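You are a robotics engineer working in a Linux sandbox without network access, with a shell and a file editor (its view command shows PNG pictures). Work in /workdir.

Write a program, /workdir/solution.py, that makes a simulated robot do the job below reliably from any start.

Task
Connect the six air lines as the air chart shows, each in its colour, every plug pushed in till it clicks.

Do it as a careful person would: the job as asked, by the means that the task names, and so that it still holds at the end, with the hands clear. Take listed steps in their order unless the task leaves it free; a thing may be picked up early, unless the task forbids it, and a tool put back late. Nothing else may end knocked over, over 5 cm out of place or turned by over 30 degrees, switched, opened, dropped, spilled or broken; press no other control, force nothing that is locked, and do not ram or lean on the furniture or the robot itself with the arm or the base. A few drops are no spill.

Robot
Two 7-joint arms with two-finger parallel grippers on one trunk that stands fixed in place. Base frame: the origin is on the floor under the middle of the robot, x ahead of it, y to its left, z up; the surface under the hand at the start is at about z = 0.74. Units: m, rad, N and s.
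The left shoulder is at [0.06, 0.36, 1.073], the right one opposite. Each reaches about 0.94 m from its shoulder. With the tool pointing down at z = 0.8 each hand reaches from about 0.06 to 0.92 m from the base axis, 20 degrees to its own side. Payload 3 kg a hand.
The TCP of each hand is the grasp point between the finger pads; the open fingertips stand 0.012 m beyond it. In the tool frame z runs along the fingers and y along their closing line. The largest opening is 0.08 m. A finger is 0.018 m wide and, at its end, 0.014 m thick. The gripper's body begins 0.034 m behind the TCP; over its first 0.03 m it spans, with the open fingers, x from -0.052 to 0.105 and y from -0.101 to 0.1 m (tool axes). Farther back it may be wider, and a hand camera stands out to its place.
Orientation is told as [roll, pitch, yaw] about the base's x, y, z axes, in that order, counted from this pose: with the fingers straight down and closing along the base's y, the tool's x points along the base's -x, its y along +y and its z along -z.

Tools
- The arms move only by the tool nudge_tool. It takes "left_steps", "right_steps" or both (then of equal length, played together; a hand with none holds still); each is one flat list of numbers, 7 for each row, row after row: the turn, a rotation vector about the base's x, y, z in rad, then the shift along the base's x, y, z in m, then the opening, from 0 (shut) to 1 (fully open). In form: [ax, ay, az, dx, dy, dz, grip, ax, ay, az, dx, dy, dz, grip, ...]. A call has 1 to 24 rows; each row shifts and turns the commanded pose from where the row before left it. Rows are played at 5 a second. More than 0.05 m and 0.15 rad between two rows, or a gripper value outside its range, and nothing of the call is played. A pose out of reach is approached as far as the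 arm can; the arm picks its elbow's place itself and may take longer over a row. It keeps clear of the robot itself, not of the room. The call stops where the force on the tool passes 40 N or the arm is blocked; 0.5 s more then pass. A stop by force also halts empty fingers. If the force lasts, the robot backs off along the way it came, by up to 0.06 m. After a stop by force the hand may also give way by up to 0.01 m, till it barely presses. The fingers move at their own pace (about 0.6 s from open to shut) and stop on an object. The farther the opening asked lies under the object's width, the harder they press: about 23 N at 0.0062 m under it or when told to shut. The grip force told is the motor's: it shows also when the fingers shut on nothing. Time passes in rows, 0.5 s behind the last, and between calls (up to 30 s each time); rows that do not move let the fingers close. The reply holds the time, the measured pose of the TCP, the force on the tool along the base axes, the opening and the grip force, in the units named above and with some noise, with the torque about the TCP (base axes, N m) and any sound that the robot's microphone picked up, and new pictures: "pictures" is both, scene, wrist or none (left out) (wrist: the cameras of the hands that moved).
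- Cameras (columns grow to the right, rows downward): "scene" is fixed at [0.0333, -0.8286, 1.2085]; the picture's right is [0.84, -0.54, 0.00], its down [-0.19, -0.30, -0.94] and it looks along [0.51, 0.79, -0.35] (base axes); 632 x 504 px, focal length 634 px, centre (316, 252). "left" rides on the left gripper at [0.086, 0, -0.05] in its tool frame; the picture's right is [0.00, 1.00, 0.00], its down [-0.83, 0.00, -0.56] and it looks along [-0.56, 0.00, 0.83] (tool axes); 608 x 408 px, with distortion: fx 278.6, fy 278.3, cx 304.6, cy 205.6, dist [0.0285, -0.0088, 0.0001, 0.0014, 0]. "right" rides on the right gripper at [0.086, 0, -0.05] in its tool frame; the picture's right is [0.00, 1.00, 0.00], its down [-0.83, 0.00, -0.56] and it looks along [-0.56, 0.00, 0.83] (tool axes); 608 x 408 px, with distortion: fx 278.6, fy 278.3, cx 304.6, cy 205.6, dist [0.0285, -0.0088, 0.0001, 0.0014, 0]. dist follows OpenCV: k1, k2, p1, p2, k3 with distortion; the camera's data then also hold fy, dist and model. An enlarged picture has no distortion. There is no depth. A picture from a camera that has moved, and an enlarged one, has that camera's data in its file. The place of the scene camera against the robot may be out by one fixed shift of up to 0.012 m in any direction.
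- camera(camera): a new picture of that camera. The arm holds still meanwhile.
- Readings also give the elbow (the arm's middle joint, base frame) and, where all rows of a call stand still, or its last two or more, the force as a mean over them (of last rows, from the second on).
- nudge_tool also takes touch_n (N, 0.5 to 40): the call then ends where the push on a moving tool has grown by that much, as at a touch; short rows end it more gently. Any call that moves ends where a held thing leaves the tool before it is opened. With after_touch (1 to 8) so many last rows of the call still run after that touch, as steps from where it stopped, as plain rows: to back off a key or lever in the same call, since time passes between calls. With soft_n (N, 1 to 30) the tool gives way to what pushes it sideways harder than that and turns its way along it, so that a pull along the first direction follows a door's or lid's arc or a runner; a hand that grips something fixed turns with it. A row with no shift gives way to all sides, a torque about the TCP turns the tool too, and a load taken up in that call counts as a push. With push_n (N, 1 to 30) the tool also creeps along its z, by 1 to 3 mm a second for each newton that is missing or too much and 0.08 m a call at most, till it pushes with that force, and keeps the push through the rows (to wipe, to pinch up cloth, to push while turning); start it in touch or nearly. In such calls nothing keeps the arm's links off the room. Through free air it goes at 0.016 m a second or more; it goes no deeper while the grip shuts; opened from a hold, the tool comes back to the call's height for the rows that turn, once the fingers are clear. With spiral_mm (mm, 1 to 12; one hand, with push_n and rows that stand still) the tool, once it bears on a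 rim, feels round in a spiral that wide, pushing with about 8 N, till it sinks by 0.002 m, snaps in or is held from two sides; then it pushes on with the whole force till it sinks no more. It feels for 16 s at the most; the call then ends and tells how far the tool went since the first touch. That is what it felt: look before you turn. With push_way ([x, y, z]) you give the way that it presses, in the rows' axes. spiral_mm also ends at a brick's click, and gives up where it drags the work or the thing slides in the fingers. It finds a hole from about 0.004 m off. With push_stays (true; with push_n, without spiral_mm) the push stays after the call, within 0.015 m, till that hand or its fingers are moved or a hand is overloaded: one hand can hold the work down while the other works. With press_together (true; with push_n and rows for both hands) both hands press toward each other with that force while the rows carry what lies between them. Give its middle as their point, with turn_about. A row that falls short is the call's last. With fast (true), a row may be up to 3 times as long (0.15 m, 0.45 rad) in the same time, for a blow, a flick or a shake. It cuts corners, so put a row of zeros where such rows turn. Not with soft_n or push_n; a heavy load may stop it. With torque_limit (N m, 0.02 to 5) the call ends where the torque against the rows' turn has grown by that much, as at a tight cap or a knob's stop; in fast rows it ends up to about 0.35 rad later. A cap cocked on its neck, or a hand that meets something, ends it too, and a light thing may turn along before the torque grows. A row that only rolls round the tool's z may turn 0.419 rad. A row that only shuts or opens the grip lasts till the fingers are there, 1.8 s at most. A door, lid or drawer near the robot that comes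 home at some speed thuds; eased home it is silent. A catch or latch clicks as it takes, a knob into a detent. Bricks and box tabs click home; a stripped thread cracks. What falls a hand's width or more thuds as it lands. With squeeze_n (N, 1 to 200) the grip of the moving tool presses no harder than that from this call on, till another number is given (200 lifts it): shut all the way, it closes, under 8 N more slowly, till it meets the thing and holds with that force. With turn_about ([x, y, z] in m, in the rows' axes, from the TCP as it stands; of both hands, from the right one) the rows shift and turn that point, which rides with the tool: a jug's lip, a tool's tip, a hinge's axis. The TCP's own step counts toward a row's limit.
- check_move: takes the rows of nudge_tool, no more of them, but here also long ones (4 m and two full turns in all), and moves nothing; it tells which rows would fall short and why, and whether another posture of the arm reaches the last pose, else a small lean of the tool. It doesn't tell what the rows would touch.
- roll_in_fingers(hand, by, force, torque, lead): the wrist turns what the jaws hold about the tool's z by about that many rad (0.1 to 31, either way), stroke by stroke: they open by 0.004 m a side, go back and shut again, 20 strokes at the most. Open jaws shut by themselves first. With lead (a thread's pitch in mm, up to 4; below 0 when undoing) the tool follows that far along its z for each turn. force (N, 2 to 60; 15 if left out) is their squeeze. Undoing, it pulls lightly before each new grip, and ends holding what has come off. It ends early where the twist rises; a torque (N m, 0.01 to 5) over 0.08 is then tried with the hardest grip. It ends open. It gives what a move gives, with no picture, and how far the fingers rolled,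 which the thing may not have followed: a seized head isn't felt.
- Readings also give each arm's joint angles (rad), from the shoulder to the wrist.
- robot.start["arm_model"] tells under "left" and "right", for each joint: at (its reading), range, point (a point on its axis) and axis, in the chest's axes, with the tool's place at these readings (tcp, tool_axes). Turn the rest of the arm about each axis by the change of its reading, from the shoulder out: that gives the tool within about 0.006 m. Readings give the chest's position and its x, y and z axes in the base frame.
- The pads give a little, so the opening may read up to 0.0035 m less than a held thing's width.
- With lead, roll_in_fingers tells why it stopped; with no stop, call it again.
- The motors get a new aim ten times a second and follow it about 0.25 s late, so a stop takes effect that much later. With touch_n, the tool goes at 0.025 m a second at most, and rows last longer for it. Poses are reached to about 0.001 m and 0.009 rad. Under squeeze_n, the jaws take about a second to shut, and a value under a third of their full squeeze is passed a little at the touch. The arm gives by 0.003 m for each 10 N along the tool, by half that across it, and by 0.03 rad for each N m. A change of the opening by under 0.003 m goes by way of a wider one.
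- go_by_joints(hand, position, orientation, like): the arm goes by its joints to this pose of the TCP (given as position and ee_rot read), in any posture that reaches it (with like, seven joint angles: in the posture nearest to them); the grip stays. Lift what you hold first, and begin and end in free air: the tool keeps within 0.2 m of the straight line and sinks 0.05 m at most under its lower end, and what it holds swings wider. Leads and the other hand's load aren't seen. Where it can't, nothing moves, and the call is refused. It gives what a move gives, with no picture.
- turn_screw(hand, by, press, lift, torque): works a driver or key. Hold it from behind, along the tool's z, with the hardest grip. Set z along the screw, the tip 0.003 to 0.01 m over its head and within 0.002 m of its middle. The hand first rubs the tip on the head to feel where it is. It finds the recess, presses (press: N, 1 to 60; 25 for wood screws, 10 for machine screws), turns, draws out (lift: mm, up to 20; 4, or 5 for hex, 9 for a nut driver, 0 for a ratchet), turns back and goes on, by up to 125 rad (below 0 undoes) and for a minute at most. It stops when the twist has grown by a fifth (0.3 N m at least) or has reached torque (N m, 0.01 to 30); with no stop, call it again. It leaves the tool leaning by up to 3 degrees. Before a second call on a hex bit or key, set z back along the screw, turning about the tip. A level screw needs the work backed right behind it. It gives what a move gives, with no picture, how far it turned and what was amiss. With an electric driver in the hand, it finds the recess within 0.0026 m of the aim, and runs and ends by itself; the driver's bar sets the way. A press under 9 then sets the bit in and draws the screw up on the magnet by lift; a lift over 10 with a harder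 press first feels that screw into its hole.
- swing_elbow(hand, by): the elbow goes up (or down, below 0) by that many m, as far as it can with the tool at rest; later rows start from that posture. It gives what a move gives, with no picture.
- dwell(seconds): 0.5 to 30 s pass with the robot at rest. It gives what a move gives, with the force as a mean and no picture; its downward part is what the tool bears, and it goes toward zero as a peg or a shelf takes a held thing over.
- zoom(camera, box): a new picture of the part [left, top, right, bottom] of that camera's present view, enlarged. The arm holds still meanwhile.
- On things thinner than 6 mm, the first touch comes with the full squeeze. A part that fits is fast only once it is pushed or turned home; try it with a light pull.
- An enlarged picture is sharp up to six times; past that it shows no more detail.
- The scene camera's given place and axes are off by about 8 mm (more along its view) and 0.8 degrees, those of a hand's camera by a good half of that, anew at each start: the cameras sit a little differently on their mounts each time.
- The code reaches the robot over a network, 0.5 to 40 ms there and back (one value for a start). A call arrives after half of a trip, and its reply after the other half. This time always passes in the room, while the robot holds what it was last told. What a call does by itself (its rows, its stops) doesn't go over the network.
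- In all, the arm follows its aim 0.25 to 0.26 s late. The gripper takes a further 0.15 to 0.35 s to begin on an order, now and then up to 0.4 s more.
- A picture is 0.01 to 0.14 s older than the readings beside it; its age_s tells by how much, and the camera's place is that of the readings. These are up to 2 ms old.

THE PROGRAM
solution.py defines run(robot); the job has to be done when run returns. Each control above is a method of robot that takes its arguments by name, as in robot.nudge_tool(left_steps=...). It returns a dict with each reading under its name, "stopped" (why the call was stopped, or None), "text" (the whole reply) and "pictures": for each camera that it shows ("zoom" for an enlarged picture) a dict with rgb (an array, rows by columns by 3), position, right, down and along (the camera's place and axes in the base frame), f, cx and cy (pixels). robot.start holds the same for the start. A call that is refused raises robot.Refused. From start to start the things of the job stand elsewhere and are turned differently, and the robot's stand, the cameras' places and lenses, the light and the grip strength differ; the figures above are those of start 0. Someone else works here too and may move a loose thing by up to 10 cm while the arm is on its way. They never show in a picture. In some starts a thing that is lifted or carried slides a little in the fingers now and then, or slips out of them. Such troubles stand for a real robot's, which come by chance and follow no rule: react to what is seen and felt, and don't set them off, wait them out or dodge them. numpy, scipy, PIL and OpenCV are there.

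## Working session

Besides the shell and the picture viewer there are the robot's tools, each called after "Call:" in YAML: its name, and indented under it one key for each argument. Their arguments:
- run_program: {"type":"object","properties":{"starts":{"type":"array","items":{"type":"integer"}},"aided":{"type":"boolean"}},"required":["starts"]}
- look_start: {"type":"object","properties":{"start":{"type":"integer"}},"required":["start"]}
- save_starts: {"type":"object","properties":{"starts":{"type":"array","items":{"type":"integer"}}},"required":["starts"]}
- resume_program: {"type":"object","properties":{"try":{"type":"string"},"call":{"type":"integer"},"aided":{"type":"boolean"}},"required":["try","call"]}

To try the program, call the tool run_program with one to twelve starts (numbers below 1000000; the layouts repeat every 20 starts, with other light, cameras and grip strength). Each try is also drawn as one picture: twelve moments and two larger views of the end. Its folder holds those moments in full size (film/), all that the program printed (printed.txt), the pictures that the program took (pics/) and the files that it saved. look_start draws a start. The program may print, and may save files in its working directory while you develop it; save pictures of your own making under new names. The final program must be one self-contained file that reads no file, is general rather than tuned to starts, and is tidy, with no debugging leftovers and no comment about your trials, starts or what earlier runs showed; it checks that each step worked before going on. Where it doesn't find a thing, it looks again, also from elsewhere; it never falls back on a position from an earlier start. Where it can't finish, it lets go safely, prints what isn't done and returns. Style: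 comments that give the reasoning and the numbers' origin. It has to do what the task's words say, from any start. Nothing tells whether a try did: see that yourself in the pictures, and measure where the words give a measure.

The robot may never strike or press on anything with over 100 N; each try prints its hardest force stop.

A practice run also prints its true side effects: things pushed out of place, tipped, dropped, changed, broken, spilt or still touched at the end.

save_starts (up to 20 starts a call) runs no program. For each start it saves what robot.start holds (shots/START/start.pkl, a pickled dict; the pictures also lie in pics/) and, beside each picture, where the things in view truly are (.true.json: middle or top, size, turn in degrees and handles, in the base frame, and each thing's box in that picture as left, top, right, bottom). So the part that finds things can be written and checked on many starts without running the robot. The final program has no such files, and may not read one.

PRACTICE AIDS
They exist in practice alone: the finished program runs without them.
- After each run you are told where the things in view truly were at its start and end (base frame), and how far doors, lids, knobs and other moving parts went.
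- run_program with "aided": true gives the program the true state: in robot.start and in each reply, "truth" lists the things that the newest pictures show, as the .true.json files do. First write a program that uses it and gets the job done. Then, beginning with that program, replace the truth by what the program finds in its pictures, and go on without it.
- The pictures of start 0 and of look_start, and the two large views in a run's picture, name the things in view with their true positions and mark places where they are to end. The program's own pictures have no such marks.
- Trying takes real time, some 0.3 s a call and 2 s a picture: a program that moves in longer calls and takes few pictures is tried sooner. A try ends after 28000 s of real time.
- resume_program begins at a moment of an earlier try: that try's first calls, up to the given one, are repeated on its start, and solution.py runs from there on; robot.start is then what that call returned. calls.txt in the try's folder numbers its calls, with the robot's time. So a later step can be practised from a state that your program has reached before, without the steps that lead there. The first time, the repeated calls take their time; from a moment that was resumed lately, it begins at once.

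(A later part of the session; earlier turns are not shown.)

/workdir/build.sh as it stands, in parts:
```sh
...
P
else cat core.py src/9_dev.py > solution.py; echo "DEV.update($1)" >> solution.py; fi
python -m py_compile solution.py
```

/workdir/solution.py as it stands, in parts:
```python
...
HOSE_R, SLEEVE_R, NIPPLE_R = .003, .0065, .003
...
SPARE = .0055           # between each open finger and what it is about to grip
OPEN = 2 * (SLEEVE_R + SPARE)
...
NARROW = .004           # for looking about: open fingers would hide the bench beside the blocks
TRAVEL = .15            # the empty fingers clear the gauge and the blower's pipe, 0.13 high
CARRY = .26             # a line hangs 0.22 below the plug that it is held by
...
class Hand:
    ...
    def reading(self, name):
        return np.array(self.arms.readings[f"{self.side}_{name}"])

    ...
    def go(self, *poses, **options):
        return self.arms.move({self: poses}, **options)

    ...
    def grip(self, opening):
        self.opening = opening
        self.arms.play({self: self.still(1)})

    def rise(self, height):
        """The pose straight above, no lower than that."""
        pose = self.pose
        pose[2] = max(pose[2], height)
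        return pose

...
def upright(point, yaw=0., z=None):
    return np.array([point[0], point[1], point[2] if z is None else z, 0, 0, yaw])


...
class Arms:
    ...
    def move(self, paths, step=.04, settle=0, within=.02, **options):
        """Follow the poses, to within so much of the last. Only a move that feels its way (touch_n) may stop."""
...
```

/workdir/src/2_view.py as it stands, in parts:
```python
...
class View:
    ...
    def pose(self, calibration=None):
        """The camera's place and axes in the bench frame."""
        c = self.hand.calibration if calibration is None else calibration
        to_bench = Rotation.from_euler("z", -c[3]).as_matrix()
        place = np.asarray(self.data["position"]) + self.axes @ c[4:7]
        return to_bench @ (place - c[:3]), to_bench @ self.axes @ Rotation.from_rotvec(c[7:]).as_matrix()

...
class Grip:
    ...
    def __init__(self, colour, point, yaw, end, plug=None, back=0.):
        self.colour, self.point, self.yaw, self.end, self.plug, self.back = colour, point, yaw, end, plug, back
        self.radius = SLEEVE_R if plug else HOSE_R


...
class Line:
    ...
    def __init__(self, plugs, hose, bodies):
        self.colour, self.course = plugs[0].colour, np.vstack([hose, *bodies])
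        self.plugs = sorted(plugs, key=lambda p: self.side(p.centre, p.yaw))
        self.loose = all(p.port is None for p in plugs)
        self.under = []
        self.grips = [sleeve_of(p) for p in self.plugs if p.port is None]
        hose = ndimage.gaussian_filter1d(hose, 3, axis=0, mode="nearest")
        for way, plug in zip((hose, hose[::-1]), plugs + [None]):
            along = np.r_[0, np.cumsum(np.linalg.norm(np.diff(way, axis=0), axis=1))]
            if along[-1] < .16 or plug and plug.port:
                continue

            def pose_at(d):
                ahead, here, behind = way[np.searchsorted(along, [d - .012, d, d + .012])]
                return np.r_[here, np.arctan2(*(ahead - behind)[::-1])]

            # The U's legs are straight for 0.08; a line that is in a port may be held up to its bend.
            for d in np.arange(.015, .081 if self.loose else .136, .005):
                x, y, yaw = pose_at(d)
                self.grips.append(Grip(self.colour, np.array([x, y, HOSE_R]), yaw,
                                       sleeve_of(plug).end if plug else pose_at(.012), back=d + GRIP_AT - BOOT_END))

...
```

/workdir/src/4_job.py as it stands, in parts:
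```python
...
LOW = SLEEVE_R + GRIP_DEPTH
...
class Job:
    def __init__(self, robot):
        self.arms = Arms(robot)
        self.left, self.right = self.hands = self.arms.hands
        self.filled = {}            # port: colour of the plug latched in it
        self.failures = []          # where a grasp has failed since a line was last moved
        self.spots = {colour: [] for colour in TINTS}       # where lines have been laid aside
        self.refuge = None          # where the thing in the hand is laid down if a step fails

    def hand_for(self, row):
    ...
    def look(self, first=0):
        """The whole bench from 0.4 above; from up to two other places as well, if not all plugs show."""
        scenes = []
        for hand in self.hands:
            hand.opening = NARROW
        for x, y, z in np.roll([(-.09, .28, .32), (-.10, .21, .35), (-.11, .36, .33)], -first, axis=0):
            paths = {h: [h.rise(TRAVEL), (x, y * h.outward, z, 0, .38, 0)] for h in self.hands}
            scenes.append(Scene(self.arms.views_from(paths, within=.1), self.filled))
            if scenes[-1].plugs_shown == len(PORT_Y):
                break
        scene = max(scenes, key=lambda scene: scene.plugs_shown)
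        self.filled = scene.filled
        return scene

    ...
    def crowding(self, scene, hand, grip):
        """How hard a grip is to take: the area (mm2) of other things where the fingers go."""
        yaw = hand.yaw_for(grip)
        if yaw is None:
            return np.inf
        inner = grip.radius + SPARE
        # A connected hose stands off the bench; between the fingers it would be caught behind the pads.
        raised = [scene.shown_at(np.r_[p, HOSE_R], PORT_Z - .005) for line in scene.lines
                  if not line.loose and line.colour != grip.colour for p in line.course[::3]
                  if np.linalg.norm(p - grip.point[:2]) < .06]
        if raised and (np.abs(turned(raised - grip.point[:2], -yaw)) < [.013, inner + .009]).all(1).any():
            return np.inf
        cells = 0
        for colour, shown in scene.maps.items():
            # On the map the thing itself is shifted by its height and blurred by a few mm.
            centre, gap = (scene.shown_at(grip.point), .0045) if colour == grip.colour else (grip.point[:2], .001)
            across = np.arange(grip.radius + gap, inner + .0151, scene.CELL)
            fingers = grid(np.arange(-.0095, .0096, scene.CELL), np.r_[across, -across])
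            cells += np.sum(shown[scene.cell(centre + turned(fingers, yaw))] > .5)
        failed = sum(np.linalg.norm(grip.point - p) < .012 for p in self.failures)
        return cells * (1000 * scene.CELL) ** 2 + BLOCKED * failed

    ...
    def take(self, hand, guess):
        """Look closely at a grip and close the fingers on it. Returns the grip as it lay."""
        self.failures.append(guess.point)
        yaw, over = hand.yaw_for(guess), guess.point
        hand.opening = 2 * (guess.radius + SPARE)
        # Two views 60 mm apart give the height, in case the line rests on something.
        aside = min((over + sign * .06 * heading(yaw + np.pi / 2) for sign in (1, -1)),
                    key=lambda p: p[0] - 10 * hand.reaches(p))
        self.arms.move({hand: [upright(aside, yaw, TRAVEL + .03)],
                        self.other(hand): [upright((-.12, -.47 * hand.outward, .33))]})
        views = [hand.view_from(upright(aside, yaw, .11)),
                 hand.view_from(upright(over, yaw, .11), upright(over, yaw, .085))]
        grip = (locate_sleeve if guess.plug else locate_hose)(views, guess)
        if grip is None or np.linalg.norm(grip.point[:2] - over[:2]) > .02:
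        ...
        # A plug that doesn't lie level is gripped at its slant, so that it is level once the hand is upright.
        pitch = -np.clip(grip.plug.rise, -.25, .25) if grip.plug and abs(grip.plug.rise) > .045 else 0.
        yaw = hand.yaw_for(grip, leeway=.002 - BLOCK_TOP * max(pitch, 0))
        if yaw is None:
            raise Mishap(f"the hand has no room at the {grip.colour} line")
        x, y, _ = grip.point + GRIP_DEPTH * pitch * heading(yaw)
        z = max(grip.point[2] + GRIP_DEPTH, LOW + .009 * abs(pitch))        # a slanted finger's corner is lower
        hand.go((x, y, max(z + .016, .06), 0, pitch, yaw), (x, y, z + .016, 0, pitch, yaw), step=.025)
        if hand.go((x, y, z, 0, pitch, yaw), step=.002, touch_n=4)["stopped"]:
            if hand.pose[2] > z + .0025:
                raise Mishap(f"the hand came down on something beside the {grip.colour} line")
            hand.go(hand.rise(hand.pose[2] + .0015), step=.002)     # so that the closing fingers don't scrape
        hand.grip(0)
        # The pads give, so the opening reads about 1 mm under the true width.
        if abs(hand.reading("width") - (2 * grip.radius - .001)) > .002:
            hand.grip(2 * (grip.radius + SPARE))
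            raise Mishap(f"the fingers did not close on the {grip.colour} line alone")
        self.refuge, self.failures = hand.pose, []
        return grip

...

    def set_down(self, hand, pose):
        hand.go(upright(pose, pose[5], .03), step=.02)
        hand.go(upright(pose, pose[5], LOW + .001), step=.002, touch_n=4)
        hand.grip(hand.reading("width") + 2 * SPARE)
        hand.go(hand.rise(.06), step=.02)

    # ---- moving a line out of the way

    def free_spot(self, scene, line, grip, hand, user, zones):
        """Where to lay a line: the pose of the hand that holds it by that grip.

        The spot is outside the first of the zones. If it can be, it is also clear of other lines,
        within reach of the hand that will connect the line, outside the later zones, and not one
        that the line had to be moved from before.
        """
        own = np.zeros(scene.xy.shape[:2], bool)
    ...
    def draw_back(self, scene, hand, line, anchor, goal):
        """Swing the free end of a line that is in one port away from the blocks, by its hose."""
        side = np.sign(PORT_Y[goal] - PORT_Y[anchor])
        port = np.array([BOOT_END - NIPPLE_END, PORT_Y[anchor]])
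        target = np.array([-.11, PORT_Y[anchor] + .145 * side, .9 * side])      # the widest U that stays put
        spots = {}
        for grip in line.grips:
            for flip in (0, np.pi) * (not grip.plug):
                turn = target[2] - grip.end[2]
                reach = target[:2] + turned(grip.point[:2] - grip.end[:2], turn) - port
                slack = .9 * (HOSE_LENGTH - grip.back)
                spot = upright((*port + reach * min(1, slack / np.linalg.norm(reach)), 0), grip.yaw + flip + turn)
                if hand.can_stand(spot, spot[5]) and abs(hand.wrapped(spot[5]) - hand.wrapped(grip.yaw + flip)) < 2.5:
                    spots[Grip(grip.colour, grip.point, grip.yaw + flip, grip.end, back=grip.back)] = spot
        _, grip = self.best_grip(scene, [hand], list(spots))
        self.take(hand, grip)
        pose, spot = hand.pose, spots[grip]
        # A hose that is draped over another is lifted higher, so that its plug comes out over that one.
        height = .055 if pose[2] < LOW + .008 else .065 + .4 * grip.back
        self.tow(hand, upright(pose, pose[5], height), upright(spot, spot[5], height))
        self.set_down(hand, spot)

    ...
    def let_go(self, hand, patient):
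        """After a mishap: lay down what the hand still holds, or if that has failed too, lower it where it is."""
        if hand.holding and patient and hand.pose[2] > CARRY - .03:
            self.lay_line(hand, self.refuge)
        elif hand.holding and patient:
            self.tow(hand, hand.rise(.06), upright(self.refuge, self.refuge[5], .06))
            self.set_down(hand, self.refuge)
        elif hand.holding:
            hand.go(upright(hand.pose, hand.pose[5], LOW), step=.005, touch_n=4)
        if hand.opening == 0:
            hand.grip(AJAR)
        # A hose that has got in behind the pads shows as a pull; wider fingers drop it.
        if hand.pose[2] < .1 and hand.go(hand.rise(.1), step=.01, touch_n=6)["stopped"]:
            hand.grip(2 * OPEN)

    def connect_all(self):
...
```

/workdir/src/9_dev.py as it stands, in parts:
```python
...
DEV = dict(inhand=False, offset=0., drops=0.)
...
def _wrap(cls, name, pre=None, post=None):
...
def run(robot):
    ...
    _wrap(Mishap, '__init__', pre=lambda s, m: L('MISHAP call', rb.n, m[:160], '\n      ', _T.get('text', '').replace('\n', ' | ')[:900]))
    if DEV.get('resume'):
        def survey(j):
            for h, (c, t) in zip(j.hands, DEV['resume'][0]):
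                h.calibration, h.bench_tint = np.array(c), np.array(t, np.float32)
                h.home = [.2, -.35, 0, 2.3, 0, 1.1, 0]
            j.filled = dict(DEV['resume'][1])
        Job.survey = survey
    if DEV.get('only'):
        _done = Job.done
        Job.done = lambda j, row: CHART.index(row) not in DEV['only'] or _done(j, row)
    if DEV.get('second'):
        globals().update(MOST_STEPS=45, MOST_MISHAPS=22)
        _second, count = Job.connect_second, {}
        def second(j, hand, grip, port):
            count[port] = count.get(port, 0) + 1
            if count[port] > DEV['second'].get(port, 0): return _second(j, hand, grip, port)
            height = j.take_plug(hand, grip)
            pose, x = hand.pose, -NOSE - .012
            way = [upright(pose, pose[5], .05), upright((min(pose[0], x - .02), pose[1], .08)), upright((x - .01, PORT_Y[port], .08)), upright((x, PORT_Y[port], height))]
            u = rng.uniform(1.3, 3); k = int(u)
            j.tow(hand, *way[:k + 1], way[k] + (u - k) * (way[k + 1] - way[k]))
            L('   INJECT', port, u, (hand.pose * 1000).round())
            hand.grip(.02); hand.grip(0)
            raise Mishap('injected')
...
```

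View /workdir/v/w.png

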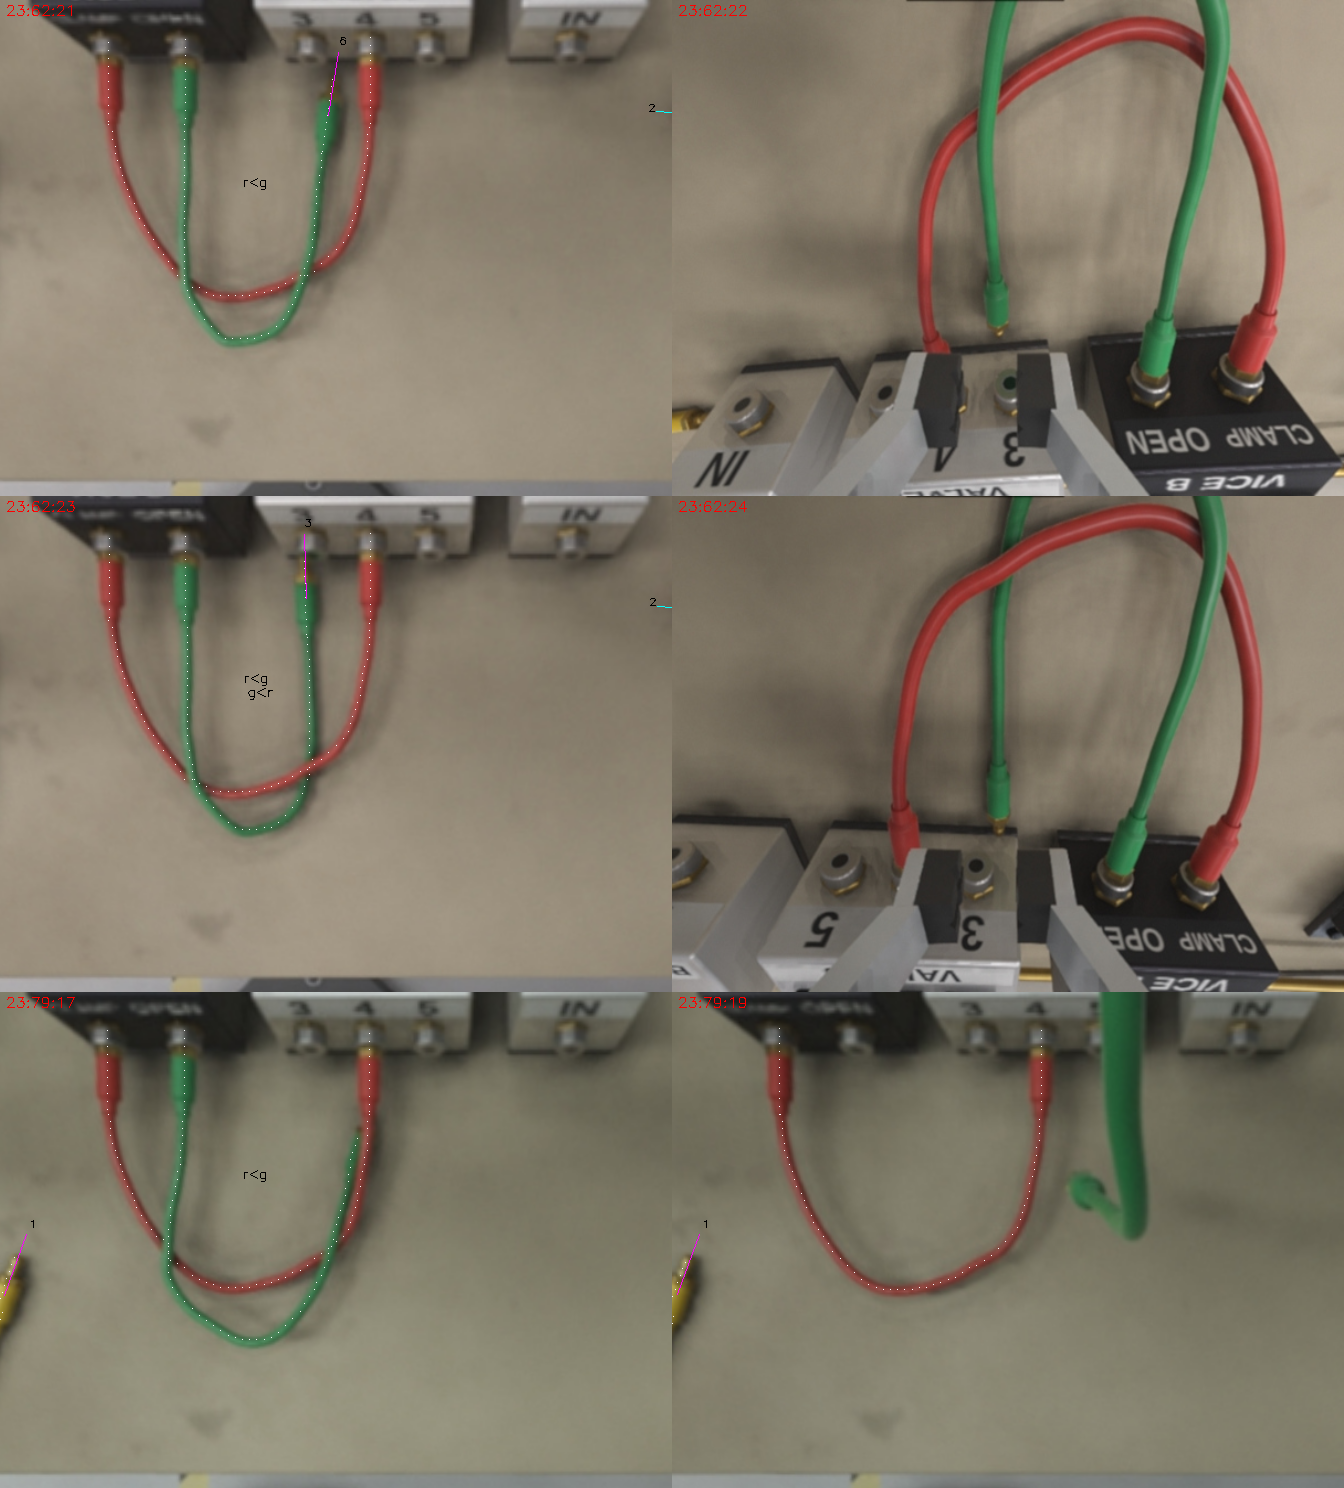

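```bash
cd /workdir; python - <<'P'
def sub(f,a,b):
    s=open(f).read(); assert s.count(a)==1,(f,a,s.count(a)); open(f,'w').write(s.replace(a,b))
sub('src/4_job.py','''        scenes = []
        for hand in self.hands:
            hand.opening = NARROW
        for x, y, z''','''        scenes = []
        # The fingers shut only high up: a hose that lay between them would be locked in behind the pads.
        self.arms.move({hand: [hand.rise(CARRY)] for hand in self.hands}, within=.1)
        for hand in self.hands:
            hand.opening = NARROW
        for x, y, z''')
sub('src/4_job.py','''            paths = {h: [h.rise(TRAVEL), (x, y * h.outward, z, 0, .38, 0)] for h in self.hands}
''','''            paths = {h: [(x, y * h.outward, z, 0, .38, 0)] for h in self.hands}
''')
sub('src/4_job.py','''    def set_down(self, hand, pose):
        hand.go(upright(pose, pose[5], .03), step=.02)
        hand.go(upright(pose, pose[5], LOW + .001), step=.002, touch_n=4)
        hand.grip(hand.reading("width") + 2 * SPARE)
        hand.go(hand.rise(.06), step=.02)
''','''    def set_down(self, hand, pose):
        """Let go at the height that the line was taken at; pressed lower, it would spring up between the fingers."""
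        hand.go(upright(pose, pose[5], self.taken_at + .017), step=.02)
        hand.go(upright(pose, pose[5], self.taken_at + .001), step=.002, touch_n=4)
        hand.grip(hand.reading("width") + 2 * SPARE)
        self.withdraw(hand)

    def withdraw(self, hand):
        """Lift the open hand off the lines. A hose caught behind the pads shows as a pull; wider fingers drop it."""
        for opening in (2 * OPEN, .08):
            if not hand.go(hand.rise(TRAVEL), step=.01, touch_n=6)["stopped"]:
                return
            hand.go(hand.pose - [0, 0, .01, 0, 0, 0], step=.01, touch_n=6)
            hand.grip(opening)
''')
sub('src/4_job.py','''        self.refuge, self.failures = hand.pose, []
''','''        self.refuge, self.taken_at, self.failures = hand.pose, z, []
''')
sub('src/4_job.py','''        self.refuge = None          # where the thing in the hand is laid down if a step fails
''','''        self.refuge = None          # where the line in the hand is laid down if a step fails
        self.taken_at = LOW         # the TCP's height when it took that line
''')
sub('src/4_job.py','''        # A hose that has got in behind the pads shows as a pull; wider fingers drop it.
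        if hand.pose[2] < .1 and hand.go(hand.rise(.1), step=.01, touch_n=6)["stopped"]:
            hand.grip(2 * OPEN)
''','''        if hand.pose[2] < TRAVEL - .01:
            self.withdraw(hand)
        hand.grip(2 * OPEN)
''')
sub('src/4_job.py','''        # A hose that is draped over another is lifted higher, so that its plug comes out over that one.
        height = .055 if pose[2] < LOW + .008 else .065 + .4 * grip.back
''','''        # A hose that is draped over another is lifted higher, so that its plug comes out over that one.
        height = .055 if pose[2] < LOW + .008 else .08
''')
sub('src/2_view.py','.081 if self.loose else .136','.081 if self.loose else .101')
sub('src/4_job.py','''        hand.opening = 2 * (guess.radius + SPARE)
''','''        hand.opening = opening = 2 * (guess.radius + guess.spare)
''')
sub('src/4_job.py','''            hand.grip(2 * (grip.radius + SPARE))
''','''            hand.grip(opening)
''')
sub('src/4_job.py','''        inner = grip.radius + SPARE
''','''        inner = grip.radius + grip.spare
''')
sub('src/4_job.py','''step=.002, touch_n=4)["stopped"]:
            if hand.pose[2] > z + .0025:''','''step=.002, touch_n=4 if z < LOW + .008 else 8)["stopped"]:
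            if hand.pose[2] > z + .0025:''')
sub('src/2_view.py','''        self.radius = SLEEVE_R if plug else HOSE_R
''','''        self.radius, self.spare = (SLEEVE_R, SPARE) if plug else (HOSE_R, .0035)
''')
sub('src/9_dev.py','u = rng.uniform(1.3, 3)','u = rng.uniform(DEV.get("u", 1.3), 3)')
sub('src/9_dev.py',"    if DEV.get('only'):\n","""    if DEV.get('snaps'):
        def snap(tag, j, h):
            if j.drawing:
                d = rb.start['pictures']['scene']; p = h.calibration[:3] + [-.08, .2 * h.outward, .02] - d['position']
                u, v = d['f'] * np.array([p @ d['right'], p @ d['down']]) / (p @ d['along']) + [d['cx'], d['cy']]
                r = rb.zoom(camera='scene', box=[int(u - 100), int(v - 75), int(u + 100), int(v + 75)])
                cv2.imwrite('z%03d_%s.jpg' % (rb.n, tag), r['pictures']['zoom']['rgb'][:, :, ::-1])
        Job.drawing = False
        _wrap(Job, 'draw_back', pre=lambda j, *a: setattr(j, 'drawing', True))
        _wrap(Job, 'look', pre=lambda j, *a: setattr(j, 'drawing', False))
        _wrap(Job, 'tow', pre=lambda j, h, *a: snap('took', j, h))
        _wrap(Job, 'set_down', pre=lambda j, h, *a: snap('towed', j, h))
        _wrap(Job, 'withdraw', pre=lambda j, h: snap('open', j, h), post=lambda r, j, h: snap('up', j, h))
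    if DEV.get('only'):
""")
P
./build.sh "only=[3,4], second={'3':2}, u=2, snaps=True"; sed -i 's/MOST_STEPS=45, MOST_MISHAPS=22/MOST_STEPS=16, MOST_MISHAPS=10/' solution.py src/9_dev.py
```

```text
(no output)
```

Call:
run_program:
  starts: [66,62,79,60]

```text
start 66: the program ran to its end; ended at 395 s after 161 calls; force stops 0; side effects: none; picture: runs/024_start66/film.png
truly, at the start (base frame, m): blue air line middle [0.279, 0.044, 0.746]; blue air plug middle [0.371, 0.062, 0.747], turned -105.0 degrees; blue air plug middle [0.365, 0.011, 0.747], turned -84.0 degrees; red air line middle [0.381, 0.288, 0.744]; red air plug middle [0.48, 0.302, 0.747], turned -109.0 degrees; red air plug middle [0.452, 0.217, 0.747], turned -109.0 degrees; green air line middle [0.329, 0.095, 0.744]; green air plug middle [0.421, 0.134, 0.747], turned -94.0 degrees; green air plug middle [0.415, 0.044, 0.747], turned -94.0 degrees; red air line middle [0.319, -0.342, 0.744]; red air plug middle [0.373, -0.258, 0.747], turned -59.0 degrees; red air plug middle [0.419, -0.335, 0.747], turned -59.0 degrees; green air line middle [0.301, -0.49, 0.744]; green air plug middle [0.357, -0.407, 0.747], turned -61.0 degrees; green air plug middle [0.4, -0.486, 0.747], turned -61.0 degrees; yellow air line middle [0.406, -0.069, 0.744]
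truly, at the end (base frame, m): blue air line middle [0.279, 0.044, 0.746]; blue air plug middle [0.371, 0.062, 0.747], turned -105.0 degrees; blue air plug middle [0.365, 0.011, 0.747], turned -84.0 degrees; red air line middle [0.381, 0.288, 0.744]; red air plug middle [0.48, 0.302, 0.747], turned -109.0 degrees; red air plug middle [0.452, 0.217, 0.747], turned -109.0 degrees; green air line middle [0.329, 0.095, 0.744]; green air plug middle [0.421, 0.134, 0.747], turned -94.0 degrees; green air plug middle [0.415, 0.044, 0.747], turned -94.0 degrees; red air line middle [0.408, -0.261, 0.767]; red air plug middle [0.492, -0.186, 0.776], turned -89.0 degrees; red air plug middle [0.492, -0.335, 0.776], turned -91.0 degrees; green air line middle [0.384, -0.264, 0.758]; green air plug middle [0.492, -0.229, 0.776], turned -90.0 degrees; green air plug middle [0.441, -0.352, 0.747], turned -119.0 degrees; yellow air line middle [0.396, -0.604, 0.744]
Trying again: the hand has no room at the green line.
Trying again: a line shows no place where it can be gripped.
Trying again: a line shows no place where it can be gripped.
Trying again: a line shows no place where it can be gripped.
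Trying again: a line shows no place where it can be gripped.
Trying again: a line shows no place where it can be gripped.
Trying again: a line shows no place where it can be gripped.
Trying again: a line shows no place where it can be gripped.
Trying again: a line shows no place where it can be gripped.
Trying again: a line shows no place where it can be gripped.
Not done: the green line from 3 to VICE B OPEN.

start 62: the program ran to its end; ended at 646 s after 221 calls; force stops 0; side effects: none; picture: runs/024_start62/film.png
truly, at the start (base frame, m): blue air line middle [0.513, 0.108, 0.744]; blue air plug middle [0.599, 0.16, 0.747], turned -86.0 degrees; blue air plug middle [0.606, 0.07, 0.747], turned -86.0 degrees; red air line middle [0.545, 0.487, 0.744]; red air plug middle [0.641, 0.513, 0.747], turned -102.0 degrees; red air plug middle [0.623, 0.425, 0.747], turned -101.0 degrees; green air line middle [0.43, 0.385, 0.744]; green air plug middle [0.53, 0.398, 0.747], turned -110.0 degrees; green air plug middle [0.499, 0.313, 0.747], turned -110.0 degrees; red air line middle [0.403, -0.057, 0.743]; red air plug middle [0.499, -0.028, 0.748], turned -100.0 degrees; red air plug middle [0.483, -0.118, 0.747], turned -101.0 degrees; green air line middle [0.509, -0.224, 0.744]; green air plug middle [0.59, -0.165, 0.747], turned -81.0 degrees; green air plug middle [0.604, -0.254, 0.747], turned -81.0 degrees; yellow air line middle [0.513, -0.04, 0.744]
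truly, at the end (base frame, m): blue air line middle [0.513, 0.108, 0.744]; blue air plug middle [0.599, 0.16, 0.747], turned -86.0 degrees; blue air plug middle [0.606, 0.07, 0.747], turned -86.0 degrees; red air line middle [0.545, 0.487, 0.744]; red air plug middle [0.641, 0.513, 0.747], turned -102.0 degrees; red air plug middle [0.623, 0.425, 0.747], turned -101.0 degrees; green air line middle [0.43, 0.385, 0.744]; green air plug middle [0.53, 0.398, 0.747], turned -110.0 degrees; green air plug middle [0.499, 0.313, 0.747], turned -110.0 degrees; red air line middle [0.558, -0.111, 0.765]; red air plug middle [0.642, -0.035, 0.776], turned -89.0 degrees; red air plug middle [0.642, -0.185, 0.776], turned -90.0 degrees; green air line middle [0.537, -0.109, 0.77]; green air plug middle [0.642, -0.079, 0.776], turned -91.0 degrees; green air plug middle [0.603, -0.18, 0.75], turned -108.0 degrees; yellow air line middle [0.688, -0.485, 0.744]
Trying again: injected.
Trying again: the free plug of the green line was not found.
Trying again: a line shows no place where it can be gripped.
Trying again: the free plug of the green line was not found.
Trying again: the free plug of the green line was not found.
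Trying again: a line shows no place where it can be gripped.
Trying again: the free plug of the green line was not found.
Trying again: the free plug of the green line was not found.
Trying again: a line shows no place where it can be gripped.
Trying again: the free plug of the green line was not found.
Not done: the green line from 3 to VICE B OPEN.

start 79: the program ran to its end; ended at 639 s after 218 calls; force stops 1, the hardest at 40 N; side effects: none; picture: runs/024_start79/film.png
truly, at the start (base frame, m): blue air line middle [0.504, 0.185, 0.744]; blue air plug middle [0.607, 0.199, 0.747], turned -108.0 degrees; blue air plug middle [0.565, 0.104, 0.747], turned -115.0 degrees; red air line middle [0.664, 0.492, 0.744]; red air plug middle [0.758, 0.528, 0.747], turned -96.0 degrees; red air plug middle [0.749, 0.438, 0.747], turned -96.0 degrees; green air line middle [0.521, 0.201, 0.753]; green air plug middle [0.571, 0.283, 0.747], turned -57.0 degrees; green air plug middle [0.608, 0.234, 0.748], turned -42.0 degrees; red air line middle [0.542, -0.137, 0.744]; red air plug middle [0.622, -0.077, 0.747], turned -80.0 degrees; red air plug middle [0.638, -0.166, 0.747], turned -80.0 degrees; green air line middle [0.461, -0.342, 0.744]; green air plug middle [0.554, -0.304, 0.747], turned -95.0 degrees; green air plug middle [0.547, -0.393, 0.747], turned -95.0 degrees; yellow air line middle [0.495, 0.066, 0.744]
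truly, at the end (base frame, m): blue air line middle [0.504, 0.185, 0.744]; blue air plug middle [0.607, 0.199, 0.747], turned -108.0 degrees; blue air plug middle [0.565, 0.104, 0.747], turned -115.0 degrees; red air line middle [0.664, 0.492, 0.744]; red air plug middle [0.758, 0.528, 0.747], turned -96.0 degrees; red air plug middle [0.749, 0.438, 0.747], turned -96.0 degrees; green air line middle [0.521, 0.201, 0.753]; green air plug middle [0.571, 0.283, 0.747], turned -57.0 degrees; green air plug middle [0.608, 0.234, 0.748], turned -42.0 degrees; red air line middle [0.608, -0.161, 0.765]; red air plug middle [0.692, -0.085, 0.776], turned -89.0 degrees; red air plug middle [0.692, -0.235, 0.776], turned -91.0 degrees; green air line middle [0.589, -0.161, 0.77]; green air plug middle [0.692, -0.129, 0.776], turned -90.0 degrees; green air plug middle [0.66, -0.225, 0.75], turned -103.0 degrees; yellow air line middle [0.495, 0.066, 0.744]
Trying again: injected.
Trying again: the free plug of the green line was not found.
Trying again: a line shows no place where it can be gripped.
Trying again: the free plug of the green line was not found.
Trying again: the free plug of the green line was not found.
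Trying again: a line shows no place where it can be gripped.
Trying again: the free plug of the green line was not found.
Trying again: the free plug of the green line was not found.
Trying again: a line shows no place where it can be gripped.
Trying again: the free plug of the green line was not found.
Not done: the green line from 3 to VICE B OPEN.

start 60: the program ran to its end; ended at 623 s after 222 calls; force stops 0; side effects: none; picture: runs/024_start60/film.png
truly, at the start (base frame, m): blue air line middle [0.315, 0.012, 0.744]; blue air plug middle [0.413, 0.034, 0.747], turned -104.0 degrees; blue air plug middle [0.391, -0.054, 0.747], turned -104.0 degrees; red air line middle [0.518, 0.391, 0.744]; red air plug middle [0.617, 0.407, 0.747], turned -108.0 degrees; red air plug middle [0.59, 0.321, 0.747], turned -107.0 degrees; green air line middle [0.415, 0.139, 0.744]; green air plug middle [0.499, 0.194, 0.747], turned -84.0 degrees; green air plug middle [0.508, 0.104, 0.747], turned -84.0 degrees; red air line middle [0.342, -0.308, 0.746]; red air plug middle [0.434, -0.272, 0.747], turned -94.0 degrees; red air plug middle [0.427, -0.353, 0.747], turned -90.0 degrees; green air line middle [0.408, -0.326, 0.744]; green air plug middle [0.509, -0.327, 0.747], turned -118.0 degrees; green air plug middle [0.466, -0.407, 0.747], turned -117.0 degrees; yellow air line middle [0.345, -0.184, 0.744]
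truly, at the end (base frame, m): blue air line middle [0.315, 0.012, 0.744]; blue air plug middle [0.413, 0.034, 0.747], turned -104.0 degrees; blue air plug middle [0.391, -0.054, 0.747], turned -104.0 degrees; red air line middle [0.518, 0.391, 0.744]; red air plug middle [0.617, 0.407, 0.747], turned -108.0 degrees; red air plug middle [0.59, 0.321, 0.747], turned -107.0 degrees; green air line middle [0.415, 0.139, 0.744]; green air plug middle [0.499, 0.194, 0.747], turned -84.0 degrees; green air plug middle [0.508, 0.104, 0.747], turned -84.0 degrees; red air line middle [0.458, -0.261, 0.766]; red air plug middle [0.542, -0.185, 0.776], turned -89.0 degrees; red air plug middle [0.542, -0.335, 0.776], turned -91.0 degrees; green air line middle [0.442, -0.265, 0.771]; green air plug middle [0.542, -0.229, 0.776], turned -90.0 degrees; green air plug middle [0.516, -0.329, 0.75], turned -102.0 degrees; yellow air line middle [0.647, -0.634, 0.744]
Trying again: injected.
Trying again: the free plug of the green line was not found.
Trying again: a line shows no place where it can be gripped.
Trying again: the free plug of the green line was not found.
Trying again: the free plug of the green line was not found.
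Trying again: a line shows no place where it can be gripped.
Trying again: the free plug of the green line was not found.
Trying again: the free plug of the green line was not found.
Trying again: a line shows no place where it can be gripped.
Trying again: the free plug of the green line was not found.
Not done: the green line from 3 to VICE B OPEN.
```

```bash
cd /workdir; for s in 66 62 79 60; do echo == $s; cut -c1-230 runs/024_start$s/log.txt | grep -v "^       " | sed 's/ r([^|]*|//; s/| b(.*//' | awk '/in 3 /{f=1} f' | head -22; ls runs/024_start$s/*.jpg | xargs -n1 basename | tr '\n' ' '; done; grep -h "limit" runs/024_start79/log.txt | cut -c1-300
```

```text
== 66
LOOK call 107 t 288.0 dump 16 shown 12 in 3 g*(-63,-251,-29) | g(-82,234,-4)(-88,144,-5)<b 
  draw_back
MISHAP call 107 a line shows no place where it can be gripped 
LOOK call 113 t 300.9 dump 17 shown 12 in 3 g*(-62,-252,-30) | g(-82,234,-4)(-89,144,-3)<b 
  draw_back
MISHAP call 113 a line shows no place where it can be gripped 
LOOK call 119 t 312.3 dump 18 shown 12 in 3 g*(-62,-252,-30) | g(-82,234,-4)(-89,144,-4)<b 
  draw_back
MISHAP call 119 a line shows no place where it can be gripped 
LOOK call 125 t 325.0 dump 19 shown 12 in 3 g*(-62,-251,-29) | g(-82,234,-4)(-89,144,-4)<b 
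  draw_back
MISHAP call 125 a line shows no place where it can be gripped 
LOOK call 131 t 336.3 dump 20 shown 12 in 3 g*(-62,-251,-29) | g(-82,235,-4)(-89,144,-4)<b 
  draw_back
MISHAP call 131 a line shows no place where it can be gripped 
LOOK call 137 t 347.1 dump 21 shown 12 in 3 g*(-62,-252,-29) | g(-82,234,-5)(-89,144,-4)<b 
  draw_back
MISHAP call 137 a line shows no place where it can be gripped 
LOOK call 143 t 359.5 dump 22 shown 12 in 3 g*(-62,-251,-29) | g(-82,234,-4)(-89,144,-4)<b 
  draw_back
MISHAP call 143 a line shows no place where it can be gripped 
LOOK call 149 t 371.9 dump 23 shown 12 in 3 g*(-62,-252,-29) | g(-82,234,-4)(-88,144,-5)<b 
== 62
LOOK call 110 t 304.1 dump 15 shown 12 in 3 g*(-95,-274,-50) | g(-123,347,-20)(-153,263,-20) 
  located ('g', [-95.7, -274.9, 5.6], -50, 1, 0.002) dump 16 []
  took call 116 right [-101.  -269.5   12.6    5.     5.  -869.8] w 0.0121  dump 16
   INJECT 3 2.937 [ -50. -200.   45.   -2.   -5.    1.]
MISHAP call 120 injected 
   UNWIND 123 left [[0.9, -0.4, -1.1, 2.2, -0.4, 1.1, -0.1], [-0.3, 0.8, 0.7, 2.0, -0.8, 0.7, 0.9]] [[0.0, -0.0, -0.1, 2.1, -0.0, 1.1, -0.1], [-0.3, 0.8, 0.7, 2.0, -0.8, 0.7, 0.9]] None
   UNWIND 128 right [[0.0, -0.0, -0.1, 2.1, -0.0, 1.1, -0.1], [-0.7, 0.4, 1.1, 2.0, -0.4, 1.0, 0.6]] [[0.0, -0.0, -0.1, 2.1, -0.0, 1.1, -0.1], [-0.0, -0.0, 0.2, 2.0, 0.0, 1.1, 0.1]] None
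LOOK call 130 t 352.3 dump 17 shown 12 in 3 g(-123,347,-20)(-153,263,-19) | g*(-35,-220,-10) 
  draw_back
  hose green [-0.1554 -0.1845  0.003 ] -0.8334 0.116 [-0.1569 -0.1858  0.03   -0.8334] dump 18
  took call 136 right [-157.2 -186.6   36.1   -3.     0.  -834.8] w 0.005  dump 18
LOOK call 149 t 404.5 dump 19 shown 11 in 3 g(-123,347,-21)(-153,263,-19) | g* 
MISHAP call 149 the free plug of the green line was not found 
LOOK call 157 t 432.5 dump 20 shown 11 in 3 g(-123,347,-19)(-153,262,-20) | g* 
  draw_back
MISHAP call 157 a line shows no place where it can be gripped 
LOOK call 165 t 458.1 dump 21 shown 11 in 3 g(-123,347,-19)(-153,262,-20) | g* 
MISHAP call 165 the free plug of the green line was not found 
LOOK call 173 t 484.6 dump 22 shown 11 in 3 g(-123,347,-20)(-153,262,-19) | g* 
MISHAP call 173 the free plug of the green line was not found 
LOOK call 181 t 511.3 dump 23 shown 11 in 3 g(-123,347,-19)(-153,263,-20) | g* 
  draw_back
z137_took.jpg z139_towed.jpg z143_open.jpg z145_up.jpg == 79
LOOK call 70 t 193.9 dump 9 shown 12 in 3 g*(-51,-249,-24) | g(-131,283,33)(-93,235,49) 
  draw_back
  hose green [-0.142  -0.2044  0.003 ] -0.673 0.091 [-0.142  -0.2044  0.004  -0.673 ] dump 10
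  took call 76 right [-142.4 -205.3   12.3    2.     0.  -668.6] w 0.0049  dump 10
LOOK call 87 t 231.2 dump 11 shown 12 in 3 g*(-102,-281,-54) | g(-131,283,32)(-94,234,49) 
  located ('g', [-102.0, -281.6, 5.6], -54, 1, 0.002) dump 12 []
  took call 93 right [-107.4 -274.    13.2   -5.    -1.  -950.6] w 0.012  dump 12
   INJECT 3 2.3195 [ -52. -201.   68.    0.    2.   -4.]
MISHAP call 97 injected 
LOOK call 107 t 290.3 dump 13 shown 11 in 3 g(-131,282,32)(-94,234,49) | g*(-31,-222,-7) 
  draw_back
  hose green [-0.151  -0.1889  0.003 ] -0.7919 0.116 [-0.1524 -0.1903  0.03   -0.7919] dump 14
  took call 113 right [-152.5 -190.3   36.2   -4.    -2.  -791.6] w 0.005  dump 14
LOOK call 127 t 342.5 dump 15 shown 11 in 3 g(-132,283,32)(-94,235,48) | g*(-38,-223,-12) 
  draw_back
  hose green [-0.1554 -0.183   0.003 ] -0.8644 0.116 [-0.1569 -0.1843  0.032  -0.8644] dump 16
  took call 133 right [-157.1 -183.8   37.7    2.    -7.  -863.6] w 0.0051  dump 16
LOOK call 146 t 395.2 dump 17 shown 11 in 3 g(-131,282,33)(-94,234,49) | g* 
MISHAP call 146 the free plug of the green line was not found 
LOOK call 154 t 422.8 dump 18 shown 11 in 3 g(-131,282,33)(-93,234,49) | g* 
  draw_back
MISHAP call 154 a line shows no place where it can be gripped 
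z077_took.jpg z079_towed.jpg z083_open.jpg z085_up.jpg z114_took.jpg z117_towed.jpg z121_open.jpg z123_up.jpg z134_took.jpg z136_towed.jpg z140_open.jpg z142_up.jpg == 60
LOOK call 111 t 296.2 dump 15 shown 12 in 3 g*(-94,-273,-48) | g(-54,293,5)(-45,204,5) 
  located ('g', [-94.4, -273.2, 6.5], -48, 0, 0.003) dump 16 []
  took call 117 right [ -99.8 -266.7   12.8   -2.    -7.  -832.1] w 0.012  dump 16
   INJECT 3 2.9352 [ -47. -201.   43.    0.    0.    2.]
MISHAP call 121 injected 
   UNWIND 128 right [[0.0, -0.5, -0.0, 2.6, -0.0, 1.1, -0.0], [-2.0, 0.4, 2.1, 2.5, -0.4, 0.9, 0.4]] [[0.0, -0.5, -0.0, 2.6, -0.0, 1.1, -0.0], [-0.1, -0.3, -0.1, 2.3, -0.0, 1.1, -0.2]] None
LOOK call 130 t 343.1 dump 17 shown 12 in 3 g(-54,293,5)(-46,203,5) | g*(-20,-217,-3) 
  draw_back
  hose green [-0.1435 -0.1962  0.003 ] -0.7015 0.116 [-0.1448 -0.1978  0.032  -0.7015] dump 18
  took call 136 right [-144.8 -197.6   38.7    5.     1.  -703.1] w 0.0045  dump 18
LOOK call 150 t 394.6 dump 19 shown 11 in 3 g(-55,293,5)(-45,204,5) | g* 
MISHAP call 150 the free plug of the green line was not found 
LOOK call 158 t 420.4 dump 20 shown 11 in 3 g(-54,293,5)(-45,204,5) | g* 
  draw_back
MISHAP call 158 a line shows no place where it can be gripped 
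LOOK call 166 t 446.6 dump 21 shown 11 in 3 g(-54,293,5)(-46,203,5) | g* 
MISHAP call 166 the free plug of the green line was not found 
LOOK call 174 t 471.1 dump 22 shown 11 in 3 g(-55,293,5)(-46,204,5) | g* 
MISHAP call 174 the free plug of the green line was not found 
LOOK call 182 t 496.1 dump 23 shown 11 in 3 g(-54,293,4)(-46,203,5) | g* 
  draw_back
MISHAP call 182 a line shows no place where it can be gripped 
z137_took.jpg z140_towed.jpg z144_open.jpg z146_up.jpg    call 38 ['stopped in row 1 (right hand): the force on the tool passed its limit at 40 N (the readings are from after the stop); '] {} F [-0.2, -0.3, 1.6] w 0.0132 [ -64.7 -202.7   13.2    2.    -2.  -440.6]ls: cannot access 'runs/024_start66/*.jpg': No such file or directory
basename: missing operand
Try 'basename --help' for more information.
```

```bash
cd /workdir; cat > dev/mont.py <<'E'
import sys,cv2,numpy as np
n=int(sys.argv[1]); ims=[]
for f in sys.argv[2:]:
    im=cv2.imread(f); im=cv2.resize(im,(1600//n,int(1600//n*.75))); cv2.putText(im,f[-24:],(5,15),0,.5,(0,0,255),1); ims.append(im)
while len(ims)%n: ims.append(0*ims[0])
cv2.imwrite('/workdir/v/w.png',np.vstack([np.hstack(ims[k:k+n]) for k in range(0,len(ims),n)]))
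E
python dev/mont.py 4 runs/024_start79/z0*.jpg runs/024_start79/z1[12]*.jpg runs/024_start60/z*.jpg
```

```text
(no output)
```

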